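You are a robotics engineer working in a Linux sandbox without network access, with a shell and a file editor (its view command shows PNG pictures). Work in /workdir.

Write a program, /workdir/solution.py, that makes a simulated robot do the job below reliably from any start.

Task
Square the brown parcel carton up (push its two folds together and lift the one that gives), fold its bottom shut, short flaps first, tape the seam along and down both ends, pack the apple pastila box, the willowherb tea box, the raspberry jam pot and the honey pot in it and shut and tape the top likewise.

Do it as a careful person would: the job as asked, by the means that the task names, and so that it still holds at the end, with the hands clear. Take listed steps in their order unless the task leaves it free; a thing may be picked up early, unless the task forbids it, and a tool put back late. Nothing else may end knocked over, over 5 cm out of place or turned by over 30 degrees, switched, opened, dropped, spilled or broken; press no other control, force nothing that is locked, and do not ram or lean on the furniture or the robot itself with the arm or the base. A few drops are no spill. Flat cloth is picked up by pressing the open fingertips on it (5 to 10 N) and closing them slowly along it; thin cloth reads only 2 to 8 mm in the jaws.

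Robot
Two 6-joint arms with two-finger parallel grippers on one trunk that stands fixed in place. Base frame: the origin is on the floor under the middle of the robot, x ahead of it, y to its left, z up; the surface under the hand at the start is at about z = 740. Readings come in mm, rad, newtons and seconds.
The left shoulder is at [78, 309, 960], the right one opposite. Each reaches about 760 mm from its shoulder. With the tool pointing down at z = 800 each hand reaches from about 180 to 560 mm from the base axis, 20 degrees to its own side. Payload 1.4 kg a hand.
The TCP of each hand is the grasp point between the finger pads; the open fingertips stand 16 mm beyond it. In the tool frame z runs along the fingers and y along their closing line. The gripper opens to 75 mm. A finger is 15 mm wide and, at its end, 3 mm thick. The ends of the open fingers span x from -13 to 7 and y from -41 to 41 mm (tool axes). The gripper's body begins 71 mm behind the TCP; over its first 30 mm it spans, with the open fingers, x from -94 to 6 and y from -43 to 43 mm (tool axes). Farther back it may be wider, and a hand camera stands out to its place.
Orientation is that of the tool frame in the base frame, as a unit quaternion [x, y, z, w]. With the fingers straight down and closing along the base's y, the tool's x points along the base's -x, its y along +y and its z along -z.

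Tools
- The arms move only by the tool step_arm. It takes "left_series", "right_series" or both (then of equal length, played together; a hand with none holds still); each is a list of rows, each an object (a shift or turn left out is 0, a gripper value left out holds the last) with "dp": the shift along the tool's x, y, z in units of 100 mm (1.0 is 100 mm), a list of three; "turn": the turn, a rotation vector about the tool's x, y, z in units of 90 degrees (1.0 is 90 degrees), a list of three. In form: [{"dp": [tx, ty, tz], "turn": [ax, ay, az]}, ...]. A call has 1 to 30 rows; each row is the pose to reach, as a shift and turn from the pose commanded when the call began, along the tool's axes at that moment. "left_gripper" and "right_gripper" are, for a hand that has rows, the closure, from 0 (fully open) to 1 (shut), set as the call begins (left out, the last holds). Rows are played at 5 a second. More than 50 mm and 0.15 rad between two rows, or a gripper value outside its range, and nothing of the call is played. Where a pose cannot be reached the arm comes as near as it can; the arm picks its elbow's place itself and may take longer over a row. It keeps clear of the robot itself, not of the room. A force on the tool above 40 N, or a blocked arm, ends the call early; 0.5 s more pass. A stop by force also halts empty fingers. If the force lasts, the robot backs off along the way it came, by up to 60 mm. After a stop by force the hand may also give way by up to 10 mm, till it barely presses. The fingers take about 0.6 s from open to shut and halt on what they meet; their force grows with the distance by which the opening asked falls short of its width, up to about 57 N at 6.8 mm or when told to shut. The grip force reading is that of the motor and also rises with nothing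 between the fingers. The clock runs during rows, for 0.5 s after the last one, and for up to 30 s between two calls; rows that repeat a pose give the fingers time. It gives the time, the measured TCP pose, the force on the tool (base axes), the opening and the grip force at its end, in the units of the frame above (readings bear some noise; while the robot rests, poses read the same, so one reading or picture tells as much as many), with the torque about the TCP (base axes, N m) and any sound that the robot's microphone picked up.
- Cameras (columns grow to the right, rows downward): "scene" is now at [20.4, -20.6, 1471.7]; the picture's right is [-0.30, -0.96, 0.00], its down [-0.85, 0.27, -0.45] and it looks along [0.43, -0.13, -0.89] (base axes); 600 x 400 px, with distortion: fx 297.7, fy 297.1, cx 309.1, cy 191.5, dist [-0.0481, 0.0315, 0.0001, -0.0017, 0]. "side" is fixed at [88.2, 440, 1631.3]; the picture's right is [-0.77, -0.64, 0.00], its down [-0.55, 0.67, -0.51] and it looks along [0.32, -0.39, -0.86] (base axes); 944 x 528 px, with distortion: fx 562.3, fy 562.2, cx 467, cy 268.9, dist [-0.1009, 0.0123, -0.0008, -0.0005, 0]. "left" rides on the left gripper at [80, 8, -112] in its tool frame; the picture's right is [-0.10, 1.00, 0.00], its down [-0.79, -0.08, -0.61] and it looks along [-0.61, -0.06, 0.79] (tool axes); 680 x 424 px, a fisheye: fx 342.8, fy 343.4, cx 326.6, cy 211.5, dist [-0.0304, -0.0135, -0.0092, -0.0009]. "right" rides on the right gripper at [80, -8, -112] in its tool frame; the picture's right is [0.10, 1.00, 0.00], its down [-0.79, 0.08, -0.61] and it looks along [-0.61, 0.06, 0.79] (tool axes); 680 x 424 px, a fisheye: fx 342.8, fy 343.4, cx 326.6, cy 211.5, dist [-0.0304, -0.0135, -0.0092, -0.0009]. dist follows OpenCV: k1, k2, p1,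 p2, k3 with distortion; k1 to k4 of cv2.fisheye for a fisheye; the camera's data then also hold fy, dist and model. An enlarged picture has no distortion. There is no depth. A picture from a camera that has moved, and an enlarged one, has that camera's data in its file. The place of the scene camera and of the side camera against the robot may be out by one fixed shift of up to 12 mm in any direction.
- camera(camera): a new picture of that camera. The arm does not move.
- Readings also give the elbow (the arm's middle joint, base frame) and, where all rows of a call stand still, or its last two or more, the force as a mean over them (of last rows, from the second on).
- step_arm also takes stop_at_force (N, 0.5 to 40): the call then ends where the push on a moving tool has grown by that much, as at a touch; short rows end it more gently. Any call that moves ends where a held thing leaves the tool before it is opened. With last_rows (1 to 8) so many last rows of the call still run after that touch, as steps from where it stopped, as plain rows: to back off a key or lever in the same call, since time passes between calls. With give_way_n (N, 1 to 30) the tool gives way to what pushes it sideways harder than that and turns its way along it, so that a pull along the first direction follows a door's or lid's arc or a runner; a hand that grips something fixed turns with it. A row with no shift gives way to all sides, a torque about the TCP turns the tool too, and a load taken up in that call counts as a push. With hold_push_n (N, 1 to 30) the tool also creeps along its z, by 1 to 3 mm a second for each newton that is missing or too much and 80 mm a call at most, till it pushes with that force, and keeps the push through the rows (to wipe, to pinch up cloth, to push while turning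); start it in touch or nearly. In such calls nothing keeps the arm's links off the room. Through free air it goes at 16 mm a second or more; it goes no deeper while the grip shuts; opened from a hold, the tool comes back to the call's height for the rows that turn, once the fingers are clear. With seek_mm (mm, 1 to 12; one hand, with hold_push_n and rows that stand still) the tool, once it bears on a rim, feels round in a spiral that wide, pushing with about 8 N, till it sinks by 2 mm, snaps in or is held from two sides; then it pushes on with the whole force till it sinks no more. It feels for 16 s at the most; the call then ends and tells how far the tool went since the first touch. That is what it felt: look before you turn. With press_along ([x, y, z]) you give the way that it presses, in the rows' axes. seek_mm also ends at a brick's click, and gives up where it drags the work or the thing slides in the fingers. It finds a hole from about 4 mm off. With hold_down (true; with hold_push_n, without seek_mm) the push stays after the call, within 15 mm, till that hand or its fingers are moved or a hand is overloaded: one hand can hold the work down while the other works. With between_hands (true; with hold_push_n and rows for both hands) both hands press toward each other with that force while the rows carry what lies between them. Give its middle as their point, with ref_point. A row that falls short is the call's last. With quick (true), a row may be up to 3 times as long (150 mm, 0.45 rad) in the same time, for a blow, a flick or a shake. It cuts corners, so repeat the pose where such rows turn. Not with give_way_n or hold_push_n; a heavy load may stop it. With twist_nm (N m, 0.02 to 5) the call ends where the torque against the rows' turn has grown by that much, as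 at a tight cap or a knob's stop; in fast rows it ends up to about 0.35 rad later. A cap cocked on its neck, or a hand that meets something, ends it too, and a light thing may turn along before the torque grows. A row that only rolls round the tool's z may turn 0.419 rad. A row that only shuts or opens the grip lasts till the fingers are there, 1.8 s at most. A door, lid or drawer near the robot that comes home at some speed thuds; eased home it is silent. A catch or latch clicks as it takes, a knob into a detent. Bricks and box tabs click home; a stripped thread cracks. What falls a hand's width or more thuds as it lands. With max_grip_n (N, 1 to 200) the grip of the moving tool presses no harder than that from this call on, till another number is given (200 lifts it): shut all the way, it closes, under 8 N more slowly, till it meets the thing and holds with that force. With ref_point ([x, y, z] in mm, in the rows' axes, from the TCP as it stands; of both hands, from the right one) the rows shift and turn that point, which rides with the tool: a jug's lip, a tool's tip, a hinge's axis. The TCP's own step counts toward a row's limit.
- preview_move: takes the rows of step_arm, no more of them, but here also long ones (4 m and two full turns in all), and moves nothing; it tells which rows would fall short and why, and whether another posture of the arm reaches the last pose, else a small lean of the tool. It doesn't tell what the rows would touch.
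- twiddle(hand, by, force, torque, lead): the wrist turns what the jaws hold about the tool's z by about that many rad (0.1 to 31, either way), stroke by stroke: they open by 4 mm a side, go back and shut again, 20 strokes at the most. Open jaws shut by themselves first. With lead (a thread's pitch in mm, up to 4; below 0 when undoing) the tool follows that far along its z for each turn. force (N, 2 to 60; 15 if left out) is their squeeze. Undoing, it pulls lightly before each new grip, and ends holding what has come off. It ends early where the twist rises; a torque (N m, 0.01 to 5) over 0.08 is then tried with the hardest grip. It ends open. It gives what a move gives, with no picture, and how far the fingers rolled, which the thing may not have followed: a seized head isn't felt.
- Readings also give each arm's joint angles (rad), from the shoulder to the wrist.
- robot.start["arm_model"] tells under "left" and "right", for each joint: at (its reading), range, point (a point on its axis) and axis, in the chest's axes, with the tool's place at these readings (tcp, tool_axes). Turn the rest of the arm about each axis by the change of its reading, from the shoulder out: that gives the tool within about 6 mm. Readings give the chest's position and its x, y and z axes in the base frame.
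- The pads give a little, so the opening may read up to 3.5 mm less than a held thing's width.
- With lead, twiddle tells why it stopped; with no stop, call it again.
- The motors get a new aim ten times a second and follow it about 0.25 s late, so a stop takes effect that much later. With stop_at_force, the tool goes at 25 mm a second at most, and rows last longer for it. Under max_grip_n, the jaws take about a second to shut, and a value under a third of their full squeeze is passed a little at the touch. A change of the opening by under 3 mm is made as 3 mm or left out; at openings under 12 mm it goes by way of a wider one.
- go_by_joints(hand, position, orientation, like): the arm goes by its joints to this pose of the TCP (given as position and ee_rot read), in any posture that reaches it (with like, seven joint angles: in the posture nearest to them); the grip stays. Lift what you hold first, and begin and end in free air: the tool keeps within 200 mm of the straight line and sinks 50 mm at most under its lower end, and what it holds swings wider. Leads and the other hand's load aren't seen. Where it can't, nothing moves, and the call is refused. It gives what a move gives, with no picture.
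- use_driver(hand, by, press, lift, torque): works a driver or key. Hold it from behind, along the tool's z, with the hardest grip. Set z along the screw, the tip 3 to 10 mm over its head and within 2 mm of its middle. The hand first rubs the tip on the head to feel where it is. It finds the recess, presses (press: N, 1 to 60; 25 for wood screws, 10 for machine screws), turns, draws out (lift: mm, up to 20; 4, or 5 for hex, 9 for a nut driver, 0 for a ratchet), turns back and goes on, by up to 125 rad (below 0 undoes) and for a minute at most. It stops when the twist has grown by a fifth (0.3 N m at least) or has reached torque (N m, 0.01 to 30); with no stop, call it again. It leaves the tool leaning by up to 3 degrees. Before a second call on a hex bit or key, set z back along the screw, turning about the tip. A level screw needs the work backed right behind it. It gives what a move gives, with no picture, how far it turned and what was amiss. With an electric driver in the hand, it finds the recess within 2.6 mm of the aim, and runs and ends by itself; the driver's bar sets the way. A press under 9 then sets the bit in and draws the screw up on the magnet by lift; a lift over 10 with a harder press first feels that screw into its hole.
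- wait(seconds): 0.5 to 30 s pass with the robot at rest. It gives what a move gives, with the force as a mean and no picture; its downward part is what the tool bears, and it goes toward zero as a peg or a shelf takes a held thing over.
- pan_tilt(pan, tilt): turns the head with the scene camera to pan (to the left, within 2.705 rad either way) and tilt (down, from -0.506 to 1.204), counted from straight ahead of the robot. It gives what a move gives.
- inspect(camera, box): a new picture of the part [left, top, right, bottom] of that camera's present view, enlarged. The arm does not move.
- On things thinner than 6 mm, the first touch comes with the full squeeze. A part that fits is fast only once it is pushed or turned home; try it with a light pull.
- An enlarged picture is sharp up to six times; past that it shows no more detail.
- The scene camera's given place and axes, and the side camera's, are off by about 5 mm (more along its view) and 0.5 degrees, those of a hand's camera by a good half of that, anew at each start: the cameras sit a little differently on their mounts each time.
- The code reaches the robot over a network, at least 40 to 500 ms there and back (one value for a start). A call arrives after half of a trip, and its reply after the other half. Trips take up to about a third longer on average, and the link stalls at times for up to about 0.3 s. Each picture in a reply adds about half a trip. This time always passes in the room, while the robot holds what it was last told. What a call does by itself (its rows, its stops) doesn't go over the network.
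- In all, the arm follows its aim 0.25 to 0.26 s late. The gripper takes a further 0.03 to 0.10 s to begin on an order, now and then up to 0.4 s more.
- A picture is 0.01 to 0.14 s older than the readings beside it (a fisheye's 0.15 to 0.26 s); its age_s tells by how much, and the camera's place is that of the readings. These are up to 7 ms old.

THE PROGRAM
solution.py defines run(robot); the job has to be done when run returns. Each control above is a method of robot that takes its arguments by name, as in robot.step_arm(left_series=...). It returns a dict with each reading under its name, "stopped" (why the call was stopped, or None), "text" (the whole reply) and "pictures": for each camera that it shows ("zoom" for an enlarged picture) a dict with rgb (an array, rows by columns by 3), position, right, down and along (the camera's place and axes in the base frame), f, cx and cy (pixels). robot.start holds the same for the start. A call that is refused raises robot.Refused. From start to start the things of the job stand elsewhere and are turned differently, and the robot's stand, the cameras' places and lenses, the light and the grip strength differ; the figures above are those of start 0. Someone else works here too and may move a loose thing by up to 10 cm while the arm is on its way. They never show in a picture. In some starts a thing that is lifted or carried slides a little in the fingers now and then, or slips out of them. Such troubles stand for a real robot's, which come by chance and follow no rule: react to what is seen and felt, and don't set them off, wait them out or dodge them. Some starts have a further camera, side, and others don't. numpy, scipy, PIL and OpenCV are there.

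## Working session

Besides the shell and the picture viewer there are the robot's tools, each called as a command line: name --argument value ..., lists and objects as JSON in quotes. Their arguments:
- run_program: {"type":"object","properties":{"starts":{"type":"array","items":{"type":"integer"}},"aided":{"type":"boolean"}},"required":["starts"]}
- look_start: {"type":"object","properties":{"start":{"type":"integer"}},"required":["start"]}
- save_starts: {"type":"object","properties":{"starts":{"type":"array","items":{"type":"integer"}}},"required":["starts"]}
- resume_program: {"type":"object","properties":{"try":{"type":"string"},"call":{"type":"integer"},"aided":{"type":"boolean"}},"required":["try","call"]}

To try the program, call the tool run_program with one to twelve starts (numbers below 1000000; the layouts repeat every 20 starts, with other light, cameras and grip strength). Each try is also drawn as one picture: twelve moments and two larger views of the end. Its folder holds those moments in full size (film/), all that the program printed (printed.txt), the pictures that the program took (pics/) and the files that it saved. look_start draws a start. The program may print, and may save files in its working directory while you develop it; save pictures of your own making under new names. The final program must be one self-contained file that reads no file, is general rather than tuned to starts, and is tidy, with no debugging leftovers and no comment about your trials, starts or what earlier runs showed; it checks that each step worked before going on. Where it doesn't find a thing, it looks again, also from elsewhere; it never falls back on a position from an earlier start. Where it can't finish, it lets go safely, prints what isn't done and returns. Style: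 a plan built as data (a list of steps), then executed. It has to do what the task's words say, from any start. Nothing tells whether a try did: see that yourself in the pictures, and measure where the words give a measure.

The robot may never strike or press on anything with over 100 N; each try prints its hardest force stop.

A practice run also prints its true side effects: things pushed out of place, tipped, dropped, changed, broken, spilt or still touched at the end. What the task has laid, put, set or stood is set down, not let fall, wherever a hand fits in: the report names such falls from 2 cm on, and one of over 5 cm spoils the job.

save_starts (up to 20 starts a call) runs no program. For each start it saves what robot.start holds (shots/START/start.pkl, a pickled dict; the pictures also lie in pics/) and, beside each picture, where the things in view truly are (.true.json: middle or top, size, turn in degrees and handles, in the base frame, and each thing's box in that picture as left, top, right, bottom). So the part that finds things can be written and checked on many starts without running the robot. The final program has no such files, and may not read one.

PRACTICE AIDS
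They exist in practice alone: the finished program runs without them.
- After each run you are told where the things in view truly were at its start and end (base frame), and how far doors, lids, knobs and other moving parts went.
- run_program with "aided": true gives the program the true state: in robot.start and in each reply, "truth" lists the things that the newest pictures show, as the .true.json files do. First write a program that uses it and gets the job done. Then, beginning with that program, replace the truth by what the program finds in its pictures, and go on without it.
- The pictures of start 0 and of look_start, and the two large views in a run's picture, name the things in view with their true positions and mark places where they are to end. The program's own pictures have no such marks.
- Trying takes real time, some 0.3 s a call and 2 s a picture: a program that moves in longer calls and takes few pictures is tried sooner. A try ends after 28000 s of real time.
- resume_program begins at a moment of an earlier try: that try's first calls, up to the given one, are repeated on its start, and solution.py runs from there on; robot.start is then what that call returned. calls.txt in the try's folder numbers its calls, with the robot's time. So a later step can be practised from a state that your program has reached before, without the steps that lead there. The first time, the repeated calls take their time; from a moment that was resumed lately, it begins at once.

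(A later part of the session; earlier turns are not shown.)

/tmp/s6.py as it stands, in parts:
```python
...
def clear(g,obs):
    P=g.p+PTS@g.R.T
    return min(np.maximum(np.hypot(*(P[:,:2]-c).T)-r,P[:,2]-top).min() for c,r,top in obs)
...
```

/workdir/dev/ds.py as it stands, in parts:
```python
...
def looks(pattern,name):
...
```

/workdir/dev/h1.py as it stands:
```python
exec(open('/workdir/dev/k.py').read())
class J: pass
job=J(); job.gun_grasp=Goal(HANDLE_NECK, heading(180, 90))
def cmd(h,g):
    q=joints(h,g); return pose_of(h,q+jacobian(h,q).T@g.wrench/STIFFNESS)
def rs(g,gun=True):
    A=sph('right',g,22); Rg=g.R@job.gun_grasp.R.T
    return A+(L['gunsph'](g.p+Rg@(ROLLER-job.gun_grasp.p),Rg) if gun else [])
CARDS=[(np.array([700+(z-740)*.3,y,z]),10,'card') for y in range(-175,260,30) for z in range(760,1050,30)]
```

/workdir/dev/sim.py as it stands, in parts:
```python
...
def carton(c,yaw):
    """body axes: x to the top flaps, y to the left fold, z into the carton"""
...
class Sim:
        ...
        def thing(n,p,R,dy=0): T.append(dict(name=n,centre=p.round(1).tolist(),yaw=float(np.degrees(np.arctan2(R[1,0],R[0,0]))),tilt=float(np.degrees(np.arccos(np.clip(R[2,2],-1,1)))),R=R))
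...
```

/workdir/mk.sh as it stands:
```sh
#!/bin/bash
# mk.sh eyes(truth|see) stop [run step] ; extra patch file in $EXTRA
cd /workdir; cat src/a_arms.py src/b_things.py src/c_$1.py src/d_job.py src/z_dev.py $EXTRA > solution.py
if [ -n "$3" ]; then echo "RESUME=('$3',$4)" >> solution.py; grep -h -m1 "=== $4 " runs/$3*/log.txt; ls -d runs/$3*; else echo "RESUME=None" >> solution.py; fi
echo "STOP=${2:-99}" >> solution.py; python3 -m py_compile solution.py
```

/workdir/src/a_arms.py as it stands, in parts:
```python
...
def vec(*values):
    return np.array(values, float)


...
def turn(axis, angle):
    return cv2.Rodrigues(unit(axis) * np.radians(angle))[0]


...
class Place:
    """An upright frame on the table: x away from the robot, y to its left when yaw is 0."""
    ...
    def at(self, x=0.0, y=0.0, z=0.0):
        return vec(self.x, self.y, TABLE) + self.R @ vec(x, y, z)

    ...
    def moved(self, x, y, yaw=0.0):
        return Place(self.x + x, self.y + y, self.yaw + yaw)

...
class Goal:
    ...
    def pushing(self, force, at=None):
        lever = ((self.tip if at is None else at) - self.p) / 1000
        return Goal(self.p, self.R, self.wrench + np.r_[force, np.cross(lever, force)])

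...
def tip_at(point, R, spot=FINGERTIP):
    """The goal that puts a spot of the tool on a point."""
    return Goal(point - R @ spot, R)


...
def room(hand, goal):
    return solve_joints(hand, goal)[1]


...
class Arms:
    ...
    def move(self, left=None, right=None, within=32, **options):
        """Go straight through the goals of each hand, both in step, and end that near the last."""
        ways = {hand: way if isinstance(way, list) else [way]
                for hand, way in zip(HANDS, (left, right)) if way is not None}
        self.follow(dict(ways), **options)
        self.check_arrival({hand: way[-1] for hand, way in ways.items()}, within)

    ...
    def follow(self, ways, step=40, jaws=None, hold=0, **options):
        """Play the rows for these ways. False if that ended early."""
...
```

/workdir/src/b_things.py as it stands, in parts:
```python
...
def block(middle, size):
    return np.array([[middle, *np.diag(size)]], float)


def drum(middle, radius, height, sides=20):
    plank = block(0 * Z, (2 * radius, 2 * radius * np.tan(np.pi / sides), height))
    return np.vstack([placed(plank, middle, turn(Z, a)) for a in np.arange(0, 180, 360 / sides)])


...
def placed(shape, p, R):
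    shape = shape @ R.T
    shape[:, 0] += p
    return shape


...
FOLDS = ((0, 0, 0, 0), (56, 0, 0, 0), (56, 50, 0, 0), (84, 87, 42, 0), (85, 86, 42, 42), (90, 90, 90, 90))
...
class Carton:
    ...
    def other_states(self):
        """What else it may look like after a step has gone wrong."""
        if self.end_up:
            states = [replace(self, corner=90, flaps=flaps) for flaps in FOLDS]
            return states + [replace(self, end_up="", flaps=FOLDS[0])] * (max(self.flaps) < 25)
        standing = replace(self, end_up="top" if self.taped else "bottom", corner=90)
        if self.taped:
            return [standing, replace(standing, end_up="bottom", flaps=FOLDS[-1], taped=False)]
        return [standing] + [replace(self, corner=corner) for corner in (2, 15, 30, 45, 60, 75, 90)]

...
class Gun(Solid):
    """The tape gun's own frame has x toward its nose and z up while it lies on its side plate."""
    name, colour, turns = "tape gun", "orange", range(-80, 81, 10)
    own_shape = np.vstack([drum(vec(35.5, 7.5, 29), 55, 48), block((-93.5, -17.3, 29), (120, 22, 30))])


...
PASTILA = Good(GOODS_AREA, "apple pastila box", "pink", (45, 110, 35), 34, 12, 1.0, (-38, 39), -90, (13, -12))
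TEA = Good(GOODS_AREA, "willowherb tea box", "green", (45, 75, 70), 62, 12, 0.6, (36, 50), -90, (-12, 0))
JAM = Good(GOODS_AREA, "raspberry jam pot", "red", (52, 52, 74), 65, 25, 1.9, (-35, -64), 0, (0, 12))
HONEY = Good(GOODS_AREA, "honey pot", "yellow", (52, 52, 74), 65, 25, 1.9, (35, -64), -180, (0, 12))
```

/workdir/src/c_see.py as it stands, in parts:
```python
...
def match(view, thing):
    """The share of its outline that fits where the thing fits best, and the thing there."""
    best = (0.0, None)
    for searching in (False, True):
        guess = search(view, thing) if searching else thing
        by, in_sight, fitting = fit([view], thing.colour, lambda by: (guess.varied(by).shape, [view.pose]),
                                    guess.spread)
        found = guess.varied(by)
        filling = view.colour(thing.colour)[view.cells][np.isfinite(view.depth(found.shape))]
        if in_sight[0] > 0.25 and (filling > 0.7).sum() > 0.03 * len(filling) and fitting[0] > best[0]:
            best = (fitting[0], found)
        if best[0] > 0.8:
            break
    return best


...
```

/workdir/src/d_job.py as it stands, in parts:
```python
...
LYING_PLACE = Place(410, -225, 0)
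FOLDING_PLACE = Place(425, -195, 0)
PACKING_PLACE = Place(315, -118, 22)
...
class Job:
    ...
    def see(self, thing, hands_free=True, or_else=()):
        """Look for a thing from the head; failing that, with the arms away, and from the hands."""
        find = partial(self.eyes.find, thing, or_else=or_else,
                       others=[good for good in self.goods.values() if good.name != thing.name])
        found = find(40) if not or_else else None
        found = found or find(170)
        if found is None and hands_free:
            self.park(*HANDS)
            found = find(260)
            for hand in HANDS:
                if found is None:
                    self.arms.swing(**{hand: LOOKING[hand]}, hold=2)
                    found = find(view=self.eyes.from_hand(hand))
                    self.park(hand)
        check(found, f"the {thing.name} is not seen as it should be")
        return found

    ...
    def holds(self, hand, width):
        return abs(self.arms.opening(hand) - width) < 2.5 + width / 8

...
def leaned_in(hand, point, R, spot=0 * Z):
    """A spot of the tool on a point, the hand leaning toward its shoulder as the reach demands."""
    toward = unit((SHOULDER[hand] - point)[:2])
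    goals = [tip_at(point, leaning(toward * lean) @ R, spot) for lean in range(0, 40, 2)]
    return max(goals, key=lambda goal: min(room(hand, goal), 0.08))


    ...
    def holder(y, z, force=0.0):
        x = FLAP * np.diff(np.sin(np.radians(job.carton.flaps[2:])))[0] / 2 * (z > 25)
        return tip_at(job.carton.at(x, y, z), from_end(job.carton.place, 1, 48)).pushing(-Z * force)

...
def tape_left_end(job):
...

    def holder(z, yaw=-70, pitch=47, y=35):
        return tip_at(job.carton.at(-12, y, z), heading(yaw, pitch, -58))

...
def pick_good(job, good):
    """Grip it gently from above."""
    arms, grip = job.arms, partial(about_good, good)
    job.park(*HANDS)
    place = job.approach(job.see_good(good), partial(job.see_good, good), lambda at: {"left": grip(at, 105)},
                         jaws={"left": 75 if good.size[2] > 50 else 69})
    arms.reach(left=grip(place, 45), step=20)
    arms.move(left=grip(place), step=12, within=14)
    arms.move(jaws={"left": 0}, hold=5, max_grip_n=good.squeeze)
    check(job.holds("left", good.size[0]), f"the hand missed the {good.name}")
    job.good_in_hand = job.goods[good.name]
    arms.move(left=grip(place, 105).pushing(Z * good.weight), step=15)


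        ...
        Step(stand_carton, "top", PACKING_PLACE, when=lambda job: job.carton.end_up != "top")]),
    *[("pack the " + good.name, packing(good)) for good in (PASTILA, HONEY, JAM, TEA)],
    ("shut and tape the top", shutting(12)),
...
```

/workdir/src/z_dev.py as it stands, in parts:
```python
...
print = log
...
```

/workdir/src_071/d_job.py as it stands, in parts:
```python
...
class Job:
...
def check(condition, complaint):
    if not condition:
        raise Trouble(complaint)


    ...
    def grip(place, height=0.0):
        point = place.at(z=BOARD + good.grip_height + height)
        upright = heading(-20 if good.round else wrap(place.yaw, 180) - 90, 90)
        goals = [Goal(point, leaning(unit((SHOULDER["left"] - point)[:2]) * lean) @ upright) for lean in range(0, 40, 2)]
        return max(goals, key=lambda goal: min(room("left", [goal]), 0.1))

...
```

View /workdir/view/a.png

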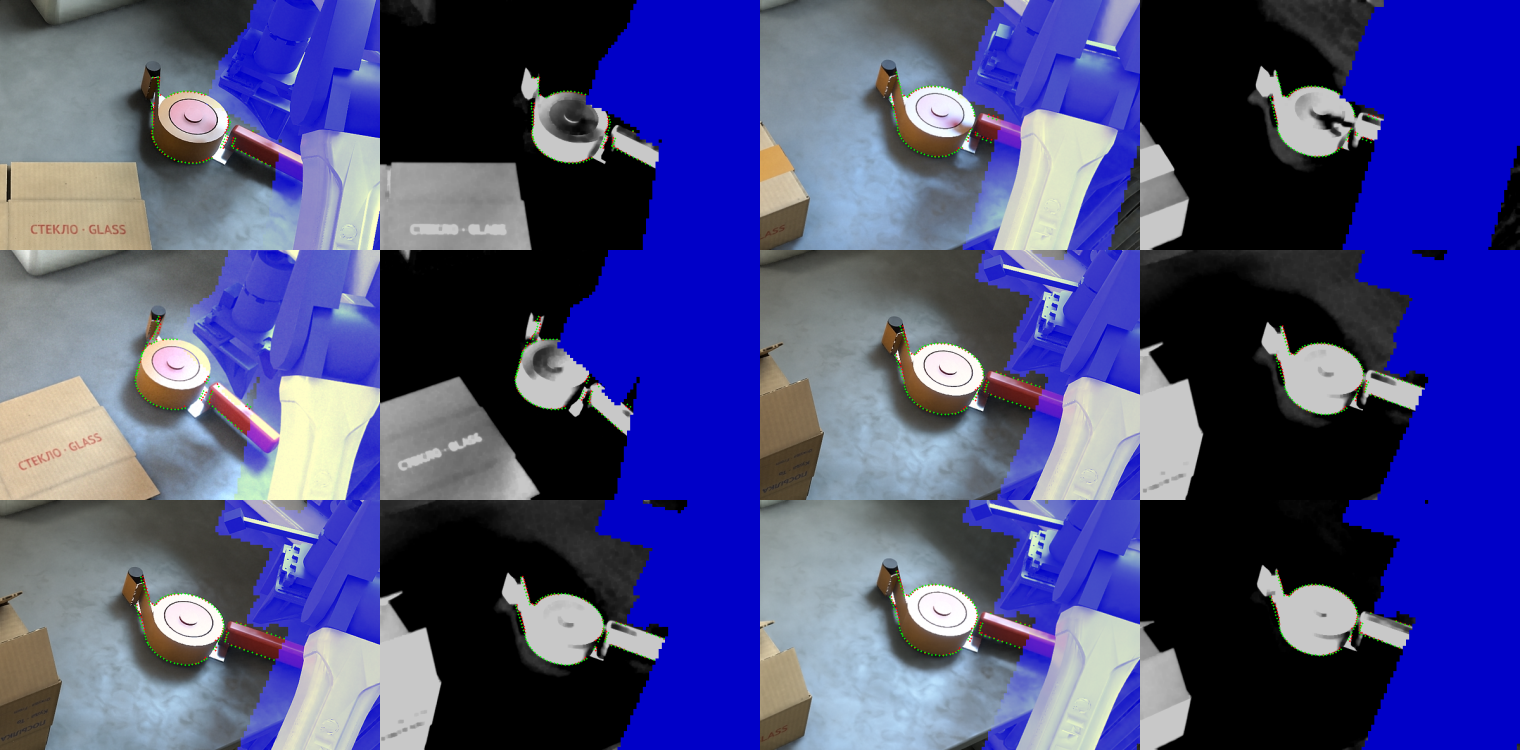

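```bash
cd /workdir && python3 - <<'EOF'
import re
s=open('src/b_things.py').read()
s=s.replace('''    name, colour, turns = "tape gun", "orange", range(-80, 81, 10)
    own_shape = np.vstack([drum(vec(35.5, 7.5, 29), 55, 48), block((-93.5, -17.3, 29), (120, 22, 30))])
''','''    name, colour, turns, least_fit = "tape gun", "orange", range(-60, 61, 10), 0.55
    own_shape = np.vstack([drum(vec(35.5, 7.5, 29), 55, 48), block((-83.5, -17.3, 29), (140, 22, 30)),
                           placed(block(0 * Z, (120, 3, 48)), vec(108, -9, 29), turn(Z, -60)),
                           placed(block(0 * Z, (20, 16, 44)), vec(143, -45, 27), turn(Z, -70))])
''')
s=s.replace('''            return states + [replace(self, end_up="", flaps=FOLDS[0])] * (max(self.flaps) < 25)
''','''            return states + [replace(self, end_up="", flaps=FOLDS[0])] if max(self.flaps) < 25 else states
''')
open('src/b_things.py','w').write(s)
s=open('src/c_see.py').read()
s=s.replace('''        if in_sight[0] > 0.25 and (filling > 0.7).sum() > 0.03 * len(filling) and fitting[0] > best[0]:''',
'''        if in_sight[0] > 0.25 and (filling > 0.7).sum() > 0.03 * len(filling) and fitting[0] > best[0] + 0.06:''')
open('src/c_see.py','w').write(s)
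EOF
cat > /tmp/g3.py <<'EOF'
exec(open('/workdir/dev/ds.py').read())
D=list(looks('07[12]*','tape gun'))+list(looks('061*','tape gun')); rng=np.random.default_rng(0); R=[]
for tag,v,T,job,l in D:
    t=T['red tape gun']; P=Place(*t['centre'][:2],t['yaw'])
    if tag[-3:] in('420','421'): continue
    for k in (3,25,70):
        g=Gun(P.moved(*rng.uniform(-k,k,2),rng.uniform(-k,k)/2.3)); FITS.clear(); f,g=match(v,g)
        e=vec(g.place.x-P.x,g.place.y-P.y,g.place.yaw-P.yaw) if g else vec(99,99,99); R.append([f,*e])
        if np.abs(e).max()>8 or f<.63: print(tag,k,f'{f:.2f}',e,[f'{x[1][0]:.1f}/{x[2][0]:.2f}' for x in FITS])
R=np.array(R); print(np.percentile(R*[100,1,1,1],[2,25,50,75,98],axis=0))
EOF
time python3 /tmp/g3.py
```

```text
071_start4/152 3 0.79 [-1.  -8.1  1. ] ['1.0/0.79', '1.0/0.77']
071_start4/152 25 0.77 [-0.9 -8.1  1. ] ['1.0/0.77', '1.0/0.77']
071_start4/152 70 0.79 [-1.  -8.1  1. ] ['1.0/0.79', '1.0/0.77']
071_start5/43 70 0.31 [  6.1 -20.9  11.8] ['0.5/0.31', '1.0/0.15']
072_start4/52 3 0.79 [-1.3 -8.2  1.2] ['1.0/0.79', '1.0/0.79']
072_start4/52 25 0.79 [-1.3 -8.2  1.2] ['1.0/0.79', '1.0/0.79']
072_start4/52 70 0.79 [-1.4 -8.2  1.2] ['1.0/0.29', '1.0/0.79']
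072_start4/160 3 0.80 [-1.4 -8.1  1.2] ['1.0/0.80', '1.0/0.80']
072_start4/160 25 0.80 [-1.4 -8.1  1.2] ['1.0/0.80', '1.0/0.80']
072_start4/160 70 0.80 [-1.4 -8.1  1.2] ['1.0/0.07', '1.0/0.80']
072_start5/43 70 0.42 [  4.4  11.2 -28.2] ['0.6/0.42', '0.8/0.21']
072_start6/43 70 0.29 [ 30.8 -49.  -21.3] ['0.5/0.29', '1.0/0.19']
072_start6/426 70 0.56 [ -2.  384.8 106.7] ['0.4/0.15', '0.3/0.56']
072_start7/43 70 0.32 [ 27.1 -31.2  -7.1] ['0.6/0.32', '0.9/0.15']
072_start7/52 3 0.75 [-2.1 -8.7  0.7] ['1.0/0.75', '1.0/0.75']
072_start7/52 25 0.75 [-2.1 -8.7  0.7] ['1.0/0.75', '1.0/0.75']
072_start7/52 70 0.75 [-2.1 -8.7  0.7] ['0.9/0.10', '1.0/0.75']
072_start7/155 3 0.81 [-2.  -8.9  0.7] ['1.0/0.81']
072_start7/155 25 0.81 [-2.  -8.9  0.7] ['1.0/0.81']
072_start7/155 70 0.81 [-2.  -8.9  0.7] ['1.0/0.07', '1.0/0.81']
072_start7/157 3 0.71 [-1.8 -9.   0.8] ['0.9/0.71', '0.9/0.71']
072_start7/157 25 0.71 [-1.8 -8.9  0.8] ['0.9/0.71', '0.9/0.71']
072_start7/157 70 0.71 [-1.8 -8.9  0.8] ['1.0/0.15', '0.9/0.71']
072_start8/43 70 0.37 [ 18.9 -18.9  -8.7] ['0.6/0.37', '0.6/0.16']
072_start9/43 3 0.59 [ 1.5 -5.9  0.6] ['0.6/0.59', '0.6/0.14']
072_start9/43 25 0.61 [ 1.7 -5.8  0.5] ['0.6/0.61', '0.6/0.16']
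072_start9/43 70 0.61 [ 1.5 -6.   0.6] ['0.6/0.61', '0.6/0.16']
061_start0/43 3 0.59 [-3.9 -2.   0.9] ['0.7/0.59', '0.6/0.15']
061_start0/43 25 0.60 [-3.9 -2.   0.9] ['0.7/0.60', '0.6/0.15']
061_start0/43 70 0.15 [ -2.3 282.5  47.4] ['0.9/0.07', '0.6/0.15']
061_start1/43 3 0.60 [-1.1 -3.9 -0.9] ['0.7/0.60', '1.0/0.13']
061_start1/43 25 0.60 [-1.1 -3.9 -0.9] ['0.7/0.60', '1.0/0.12']
061_start1/43 70 0.60 [-1.1 -3.9 -0.9] ['0.7/0.60', '1.0/0.14']
061_start3/43 70 0.09 [69.7 57.6 -1.9] ['1.0/0.09', '0.4/0.13']
[[ 31.1  -4.5 -15.5  -5.3]
 [ 69.6  -2.1  -6.2   0.1]
 [ 75.6  -1.3  -5.4   0.8]
 [ 80.    0.4  -4.    1.1]
 [ 94.   14.6   6.9   1.5]]
real	0m25.508s
user	0m23.938s
sys	0m1.894s
```

```bash
cd /workdir && python3 - <<'EOF'
s=open('src/d_job.py').read()
def sub(a,b):
    global s
    assert s.count(a)==1,(a,s.count(a)); s=s.replace(a,b)
sub('''                       others=[good for good in self.goods.values() if good.name != thing.name])''',
    '''                       others=[other for other in (self.carton, *self.goods.values()) if other.name != thing.name])''')
sub('min(room(hand, goal), 0.08))','min(room(hand, goal), 0.15))')
sub('FOLDING_PLACE = Place(425, -195, 0)','FOLDING_PLACE = Place(425, -195, 2)')
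sub('''    def holder(z, yaw=-70, pitch=47, y=35):
        return tip_at(job.carton.at(-12, y, z)''','''    def holder(z, yaw=-72, pitch=48, y=42):
        return tip_at(job.carton.at(10, y, z)''')
sub('75 if good.size[2] > 50 else 69','75 if good.size[2] > 50 else 66')
sub('''    arms.move(left=grip(place, 105).pushing(Z * good.weight), step=15)
''','''    lifted = grip(place, 105).pushing(Z * good.weight)
    if not arms.follow({"left": [lifted]}, step=15):      # a good that settles in the jaws ends the call
        arms.move(left=lifted, step=15)
    check(job.holds("left", good.size[0]), f"the {good.name} has slipped out of the hand")
''')
sub('(PASTILA, HONEY, JAM, TEA)','(PASTILA, TEA, JAM, HONEY)')
open('src/d_job.py','w').write(s)
EOF
./mk.sh see && python3 dev/dry2.py 2 11 19 2>&1 | cut -c1-130 | awk '!s[$0]++' | head -70; sed -i 's/^print({k:(v.*//' /tmp/q.py
```

```text
START 2
   !! gap (14, 'plate', 'gun', '+10')    [37] open_carton:975 L(403,-
   !! gap (16, 'plate', 'gun', '+10')    [38] open_carton:975 L(403,-
   !! gap (16, 'plate', 'gun', '+10')    [39] open_carton:975 L(403,-
   !! gap (23, 'plate', 'gun', '+10')    [40] open_carton:981 L(403,-
   !! gap (21, 'heel', 'shelf+10')    [55] stand_carton:1026 L(267
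   !! gap (21, 'heel', 'shelf+10')    [56] stand_carton:1026 L(267
   !! gap (24, 'heel', 'shelf+10')    [57] stand_carton:1027 L(311
   !! gap (19, 'finger', 'carton+10')    [65] approach:866 R(410,-94,
   !! gap (14, 'finger', 'carton+10')    [73] fold_right_flap:1129 L(
   !! gap (19, 'plate', 'roll')    [138] press_roller:1301 R(43
   !! gap (20, 'plate', 'roll')    [139] tape_left_end:1351 R(4
   !! gap (-14, 'finger', 'carton+10')    [161] leave_end_walls:1055 L
   !! gap (21, 'heel', 'shelf+10')    [165] stand_carton:1026 L(26
   !! gap (21, 'heel', 'shelf+10')    [166] stand_carton:1026 L(26
   !! gap (24, 'heel', 'shelf+10')    [167] stand_carton:1027 L(31
   !! gap (20, 'heel', 'honey', '+10')    [178] pick_good:1386 L(529,1
   !! gap (20, 'heel', 'honey', '+10')    [179] pick_good:1387 L(529,1
   !! gap (-26, 'cam', 'carton+10')    [238] leave_end_walls:1055 L
   !! gap (14, 'finger', 'carton+10')    [249] fold_right_flap:1129 L
   !! gap (19, 'plate', 'roll')    [315] press_roller:1301 R(43
   !! gap (20, 'plate', 'roll')    [316] tape_left_end:1351 R(4
   !! gap (24, 'fore', 'shelf+10')    [317] tape_left_end:1352 R(4
=== 47 @340 ALL DONE t=784

START 11
   !! gap (18, 'heel', 'willo', '+10')    [177] pick_good:1386 L(505,1
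   !! gap (18, 'heel', 'willo', '+10')    [178] pick_good:1387 L(505,1
   !! gap (-26, 'cam', 'carton+10')    [237] leave_end_walls:1055 L
   !! gap (14, 'finger', 'carton+10')    [248] fold_right_flap:1129 L
   !! gap (19, 'plate', 'roll')    [314] press_roller:1301 R(43
   !! gap (20, 'plate', 'roll')    [315] tape_left_end:1351 R(4
   !! gap (24, 'fore', 'shelf+10')    [316] tape_left_end:1352 R(4
=== 47 @339 ALL DONE t=787
START 19
   !! gap (23, 'plate', 'honey', '+10')    [36] open_carton:971 L(403,-
   !! gap (19, 'heel', 'honey', '+10')    [178] pick_good:1386 L(505,1
   !! gap (19, 'heel', 'honey', '+10')    [179] pick_good:1387 L(505,1
=== 47 @340 ALL DONE t=782
```

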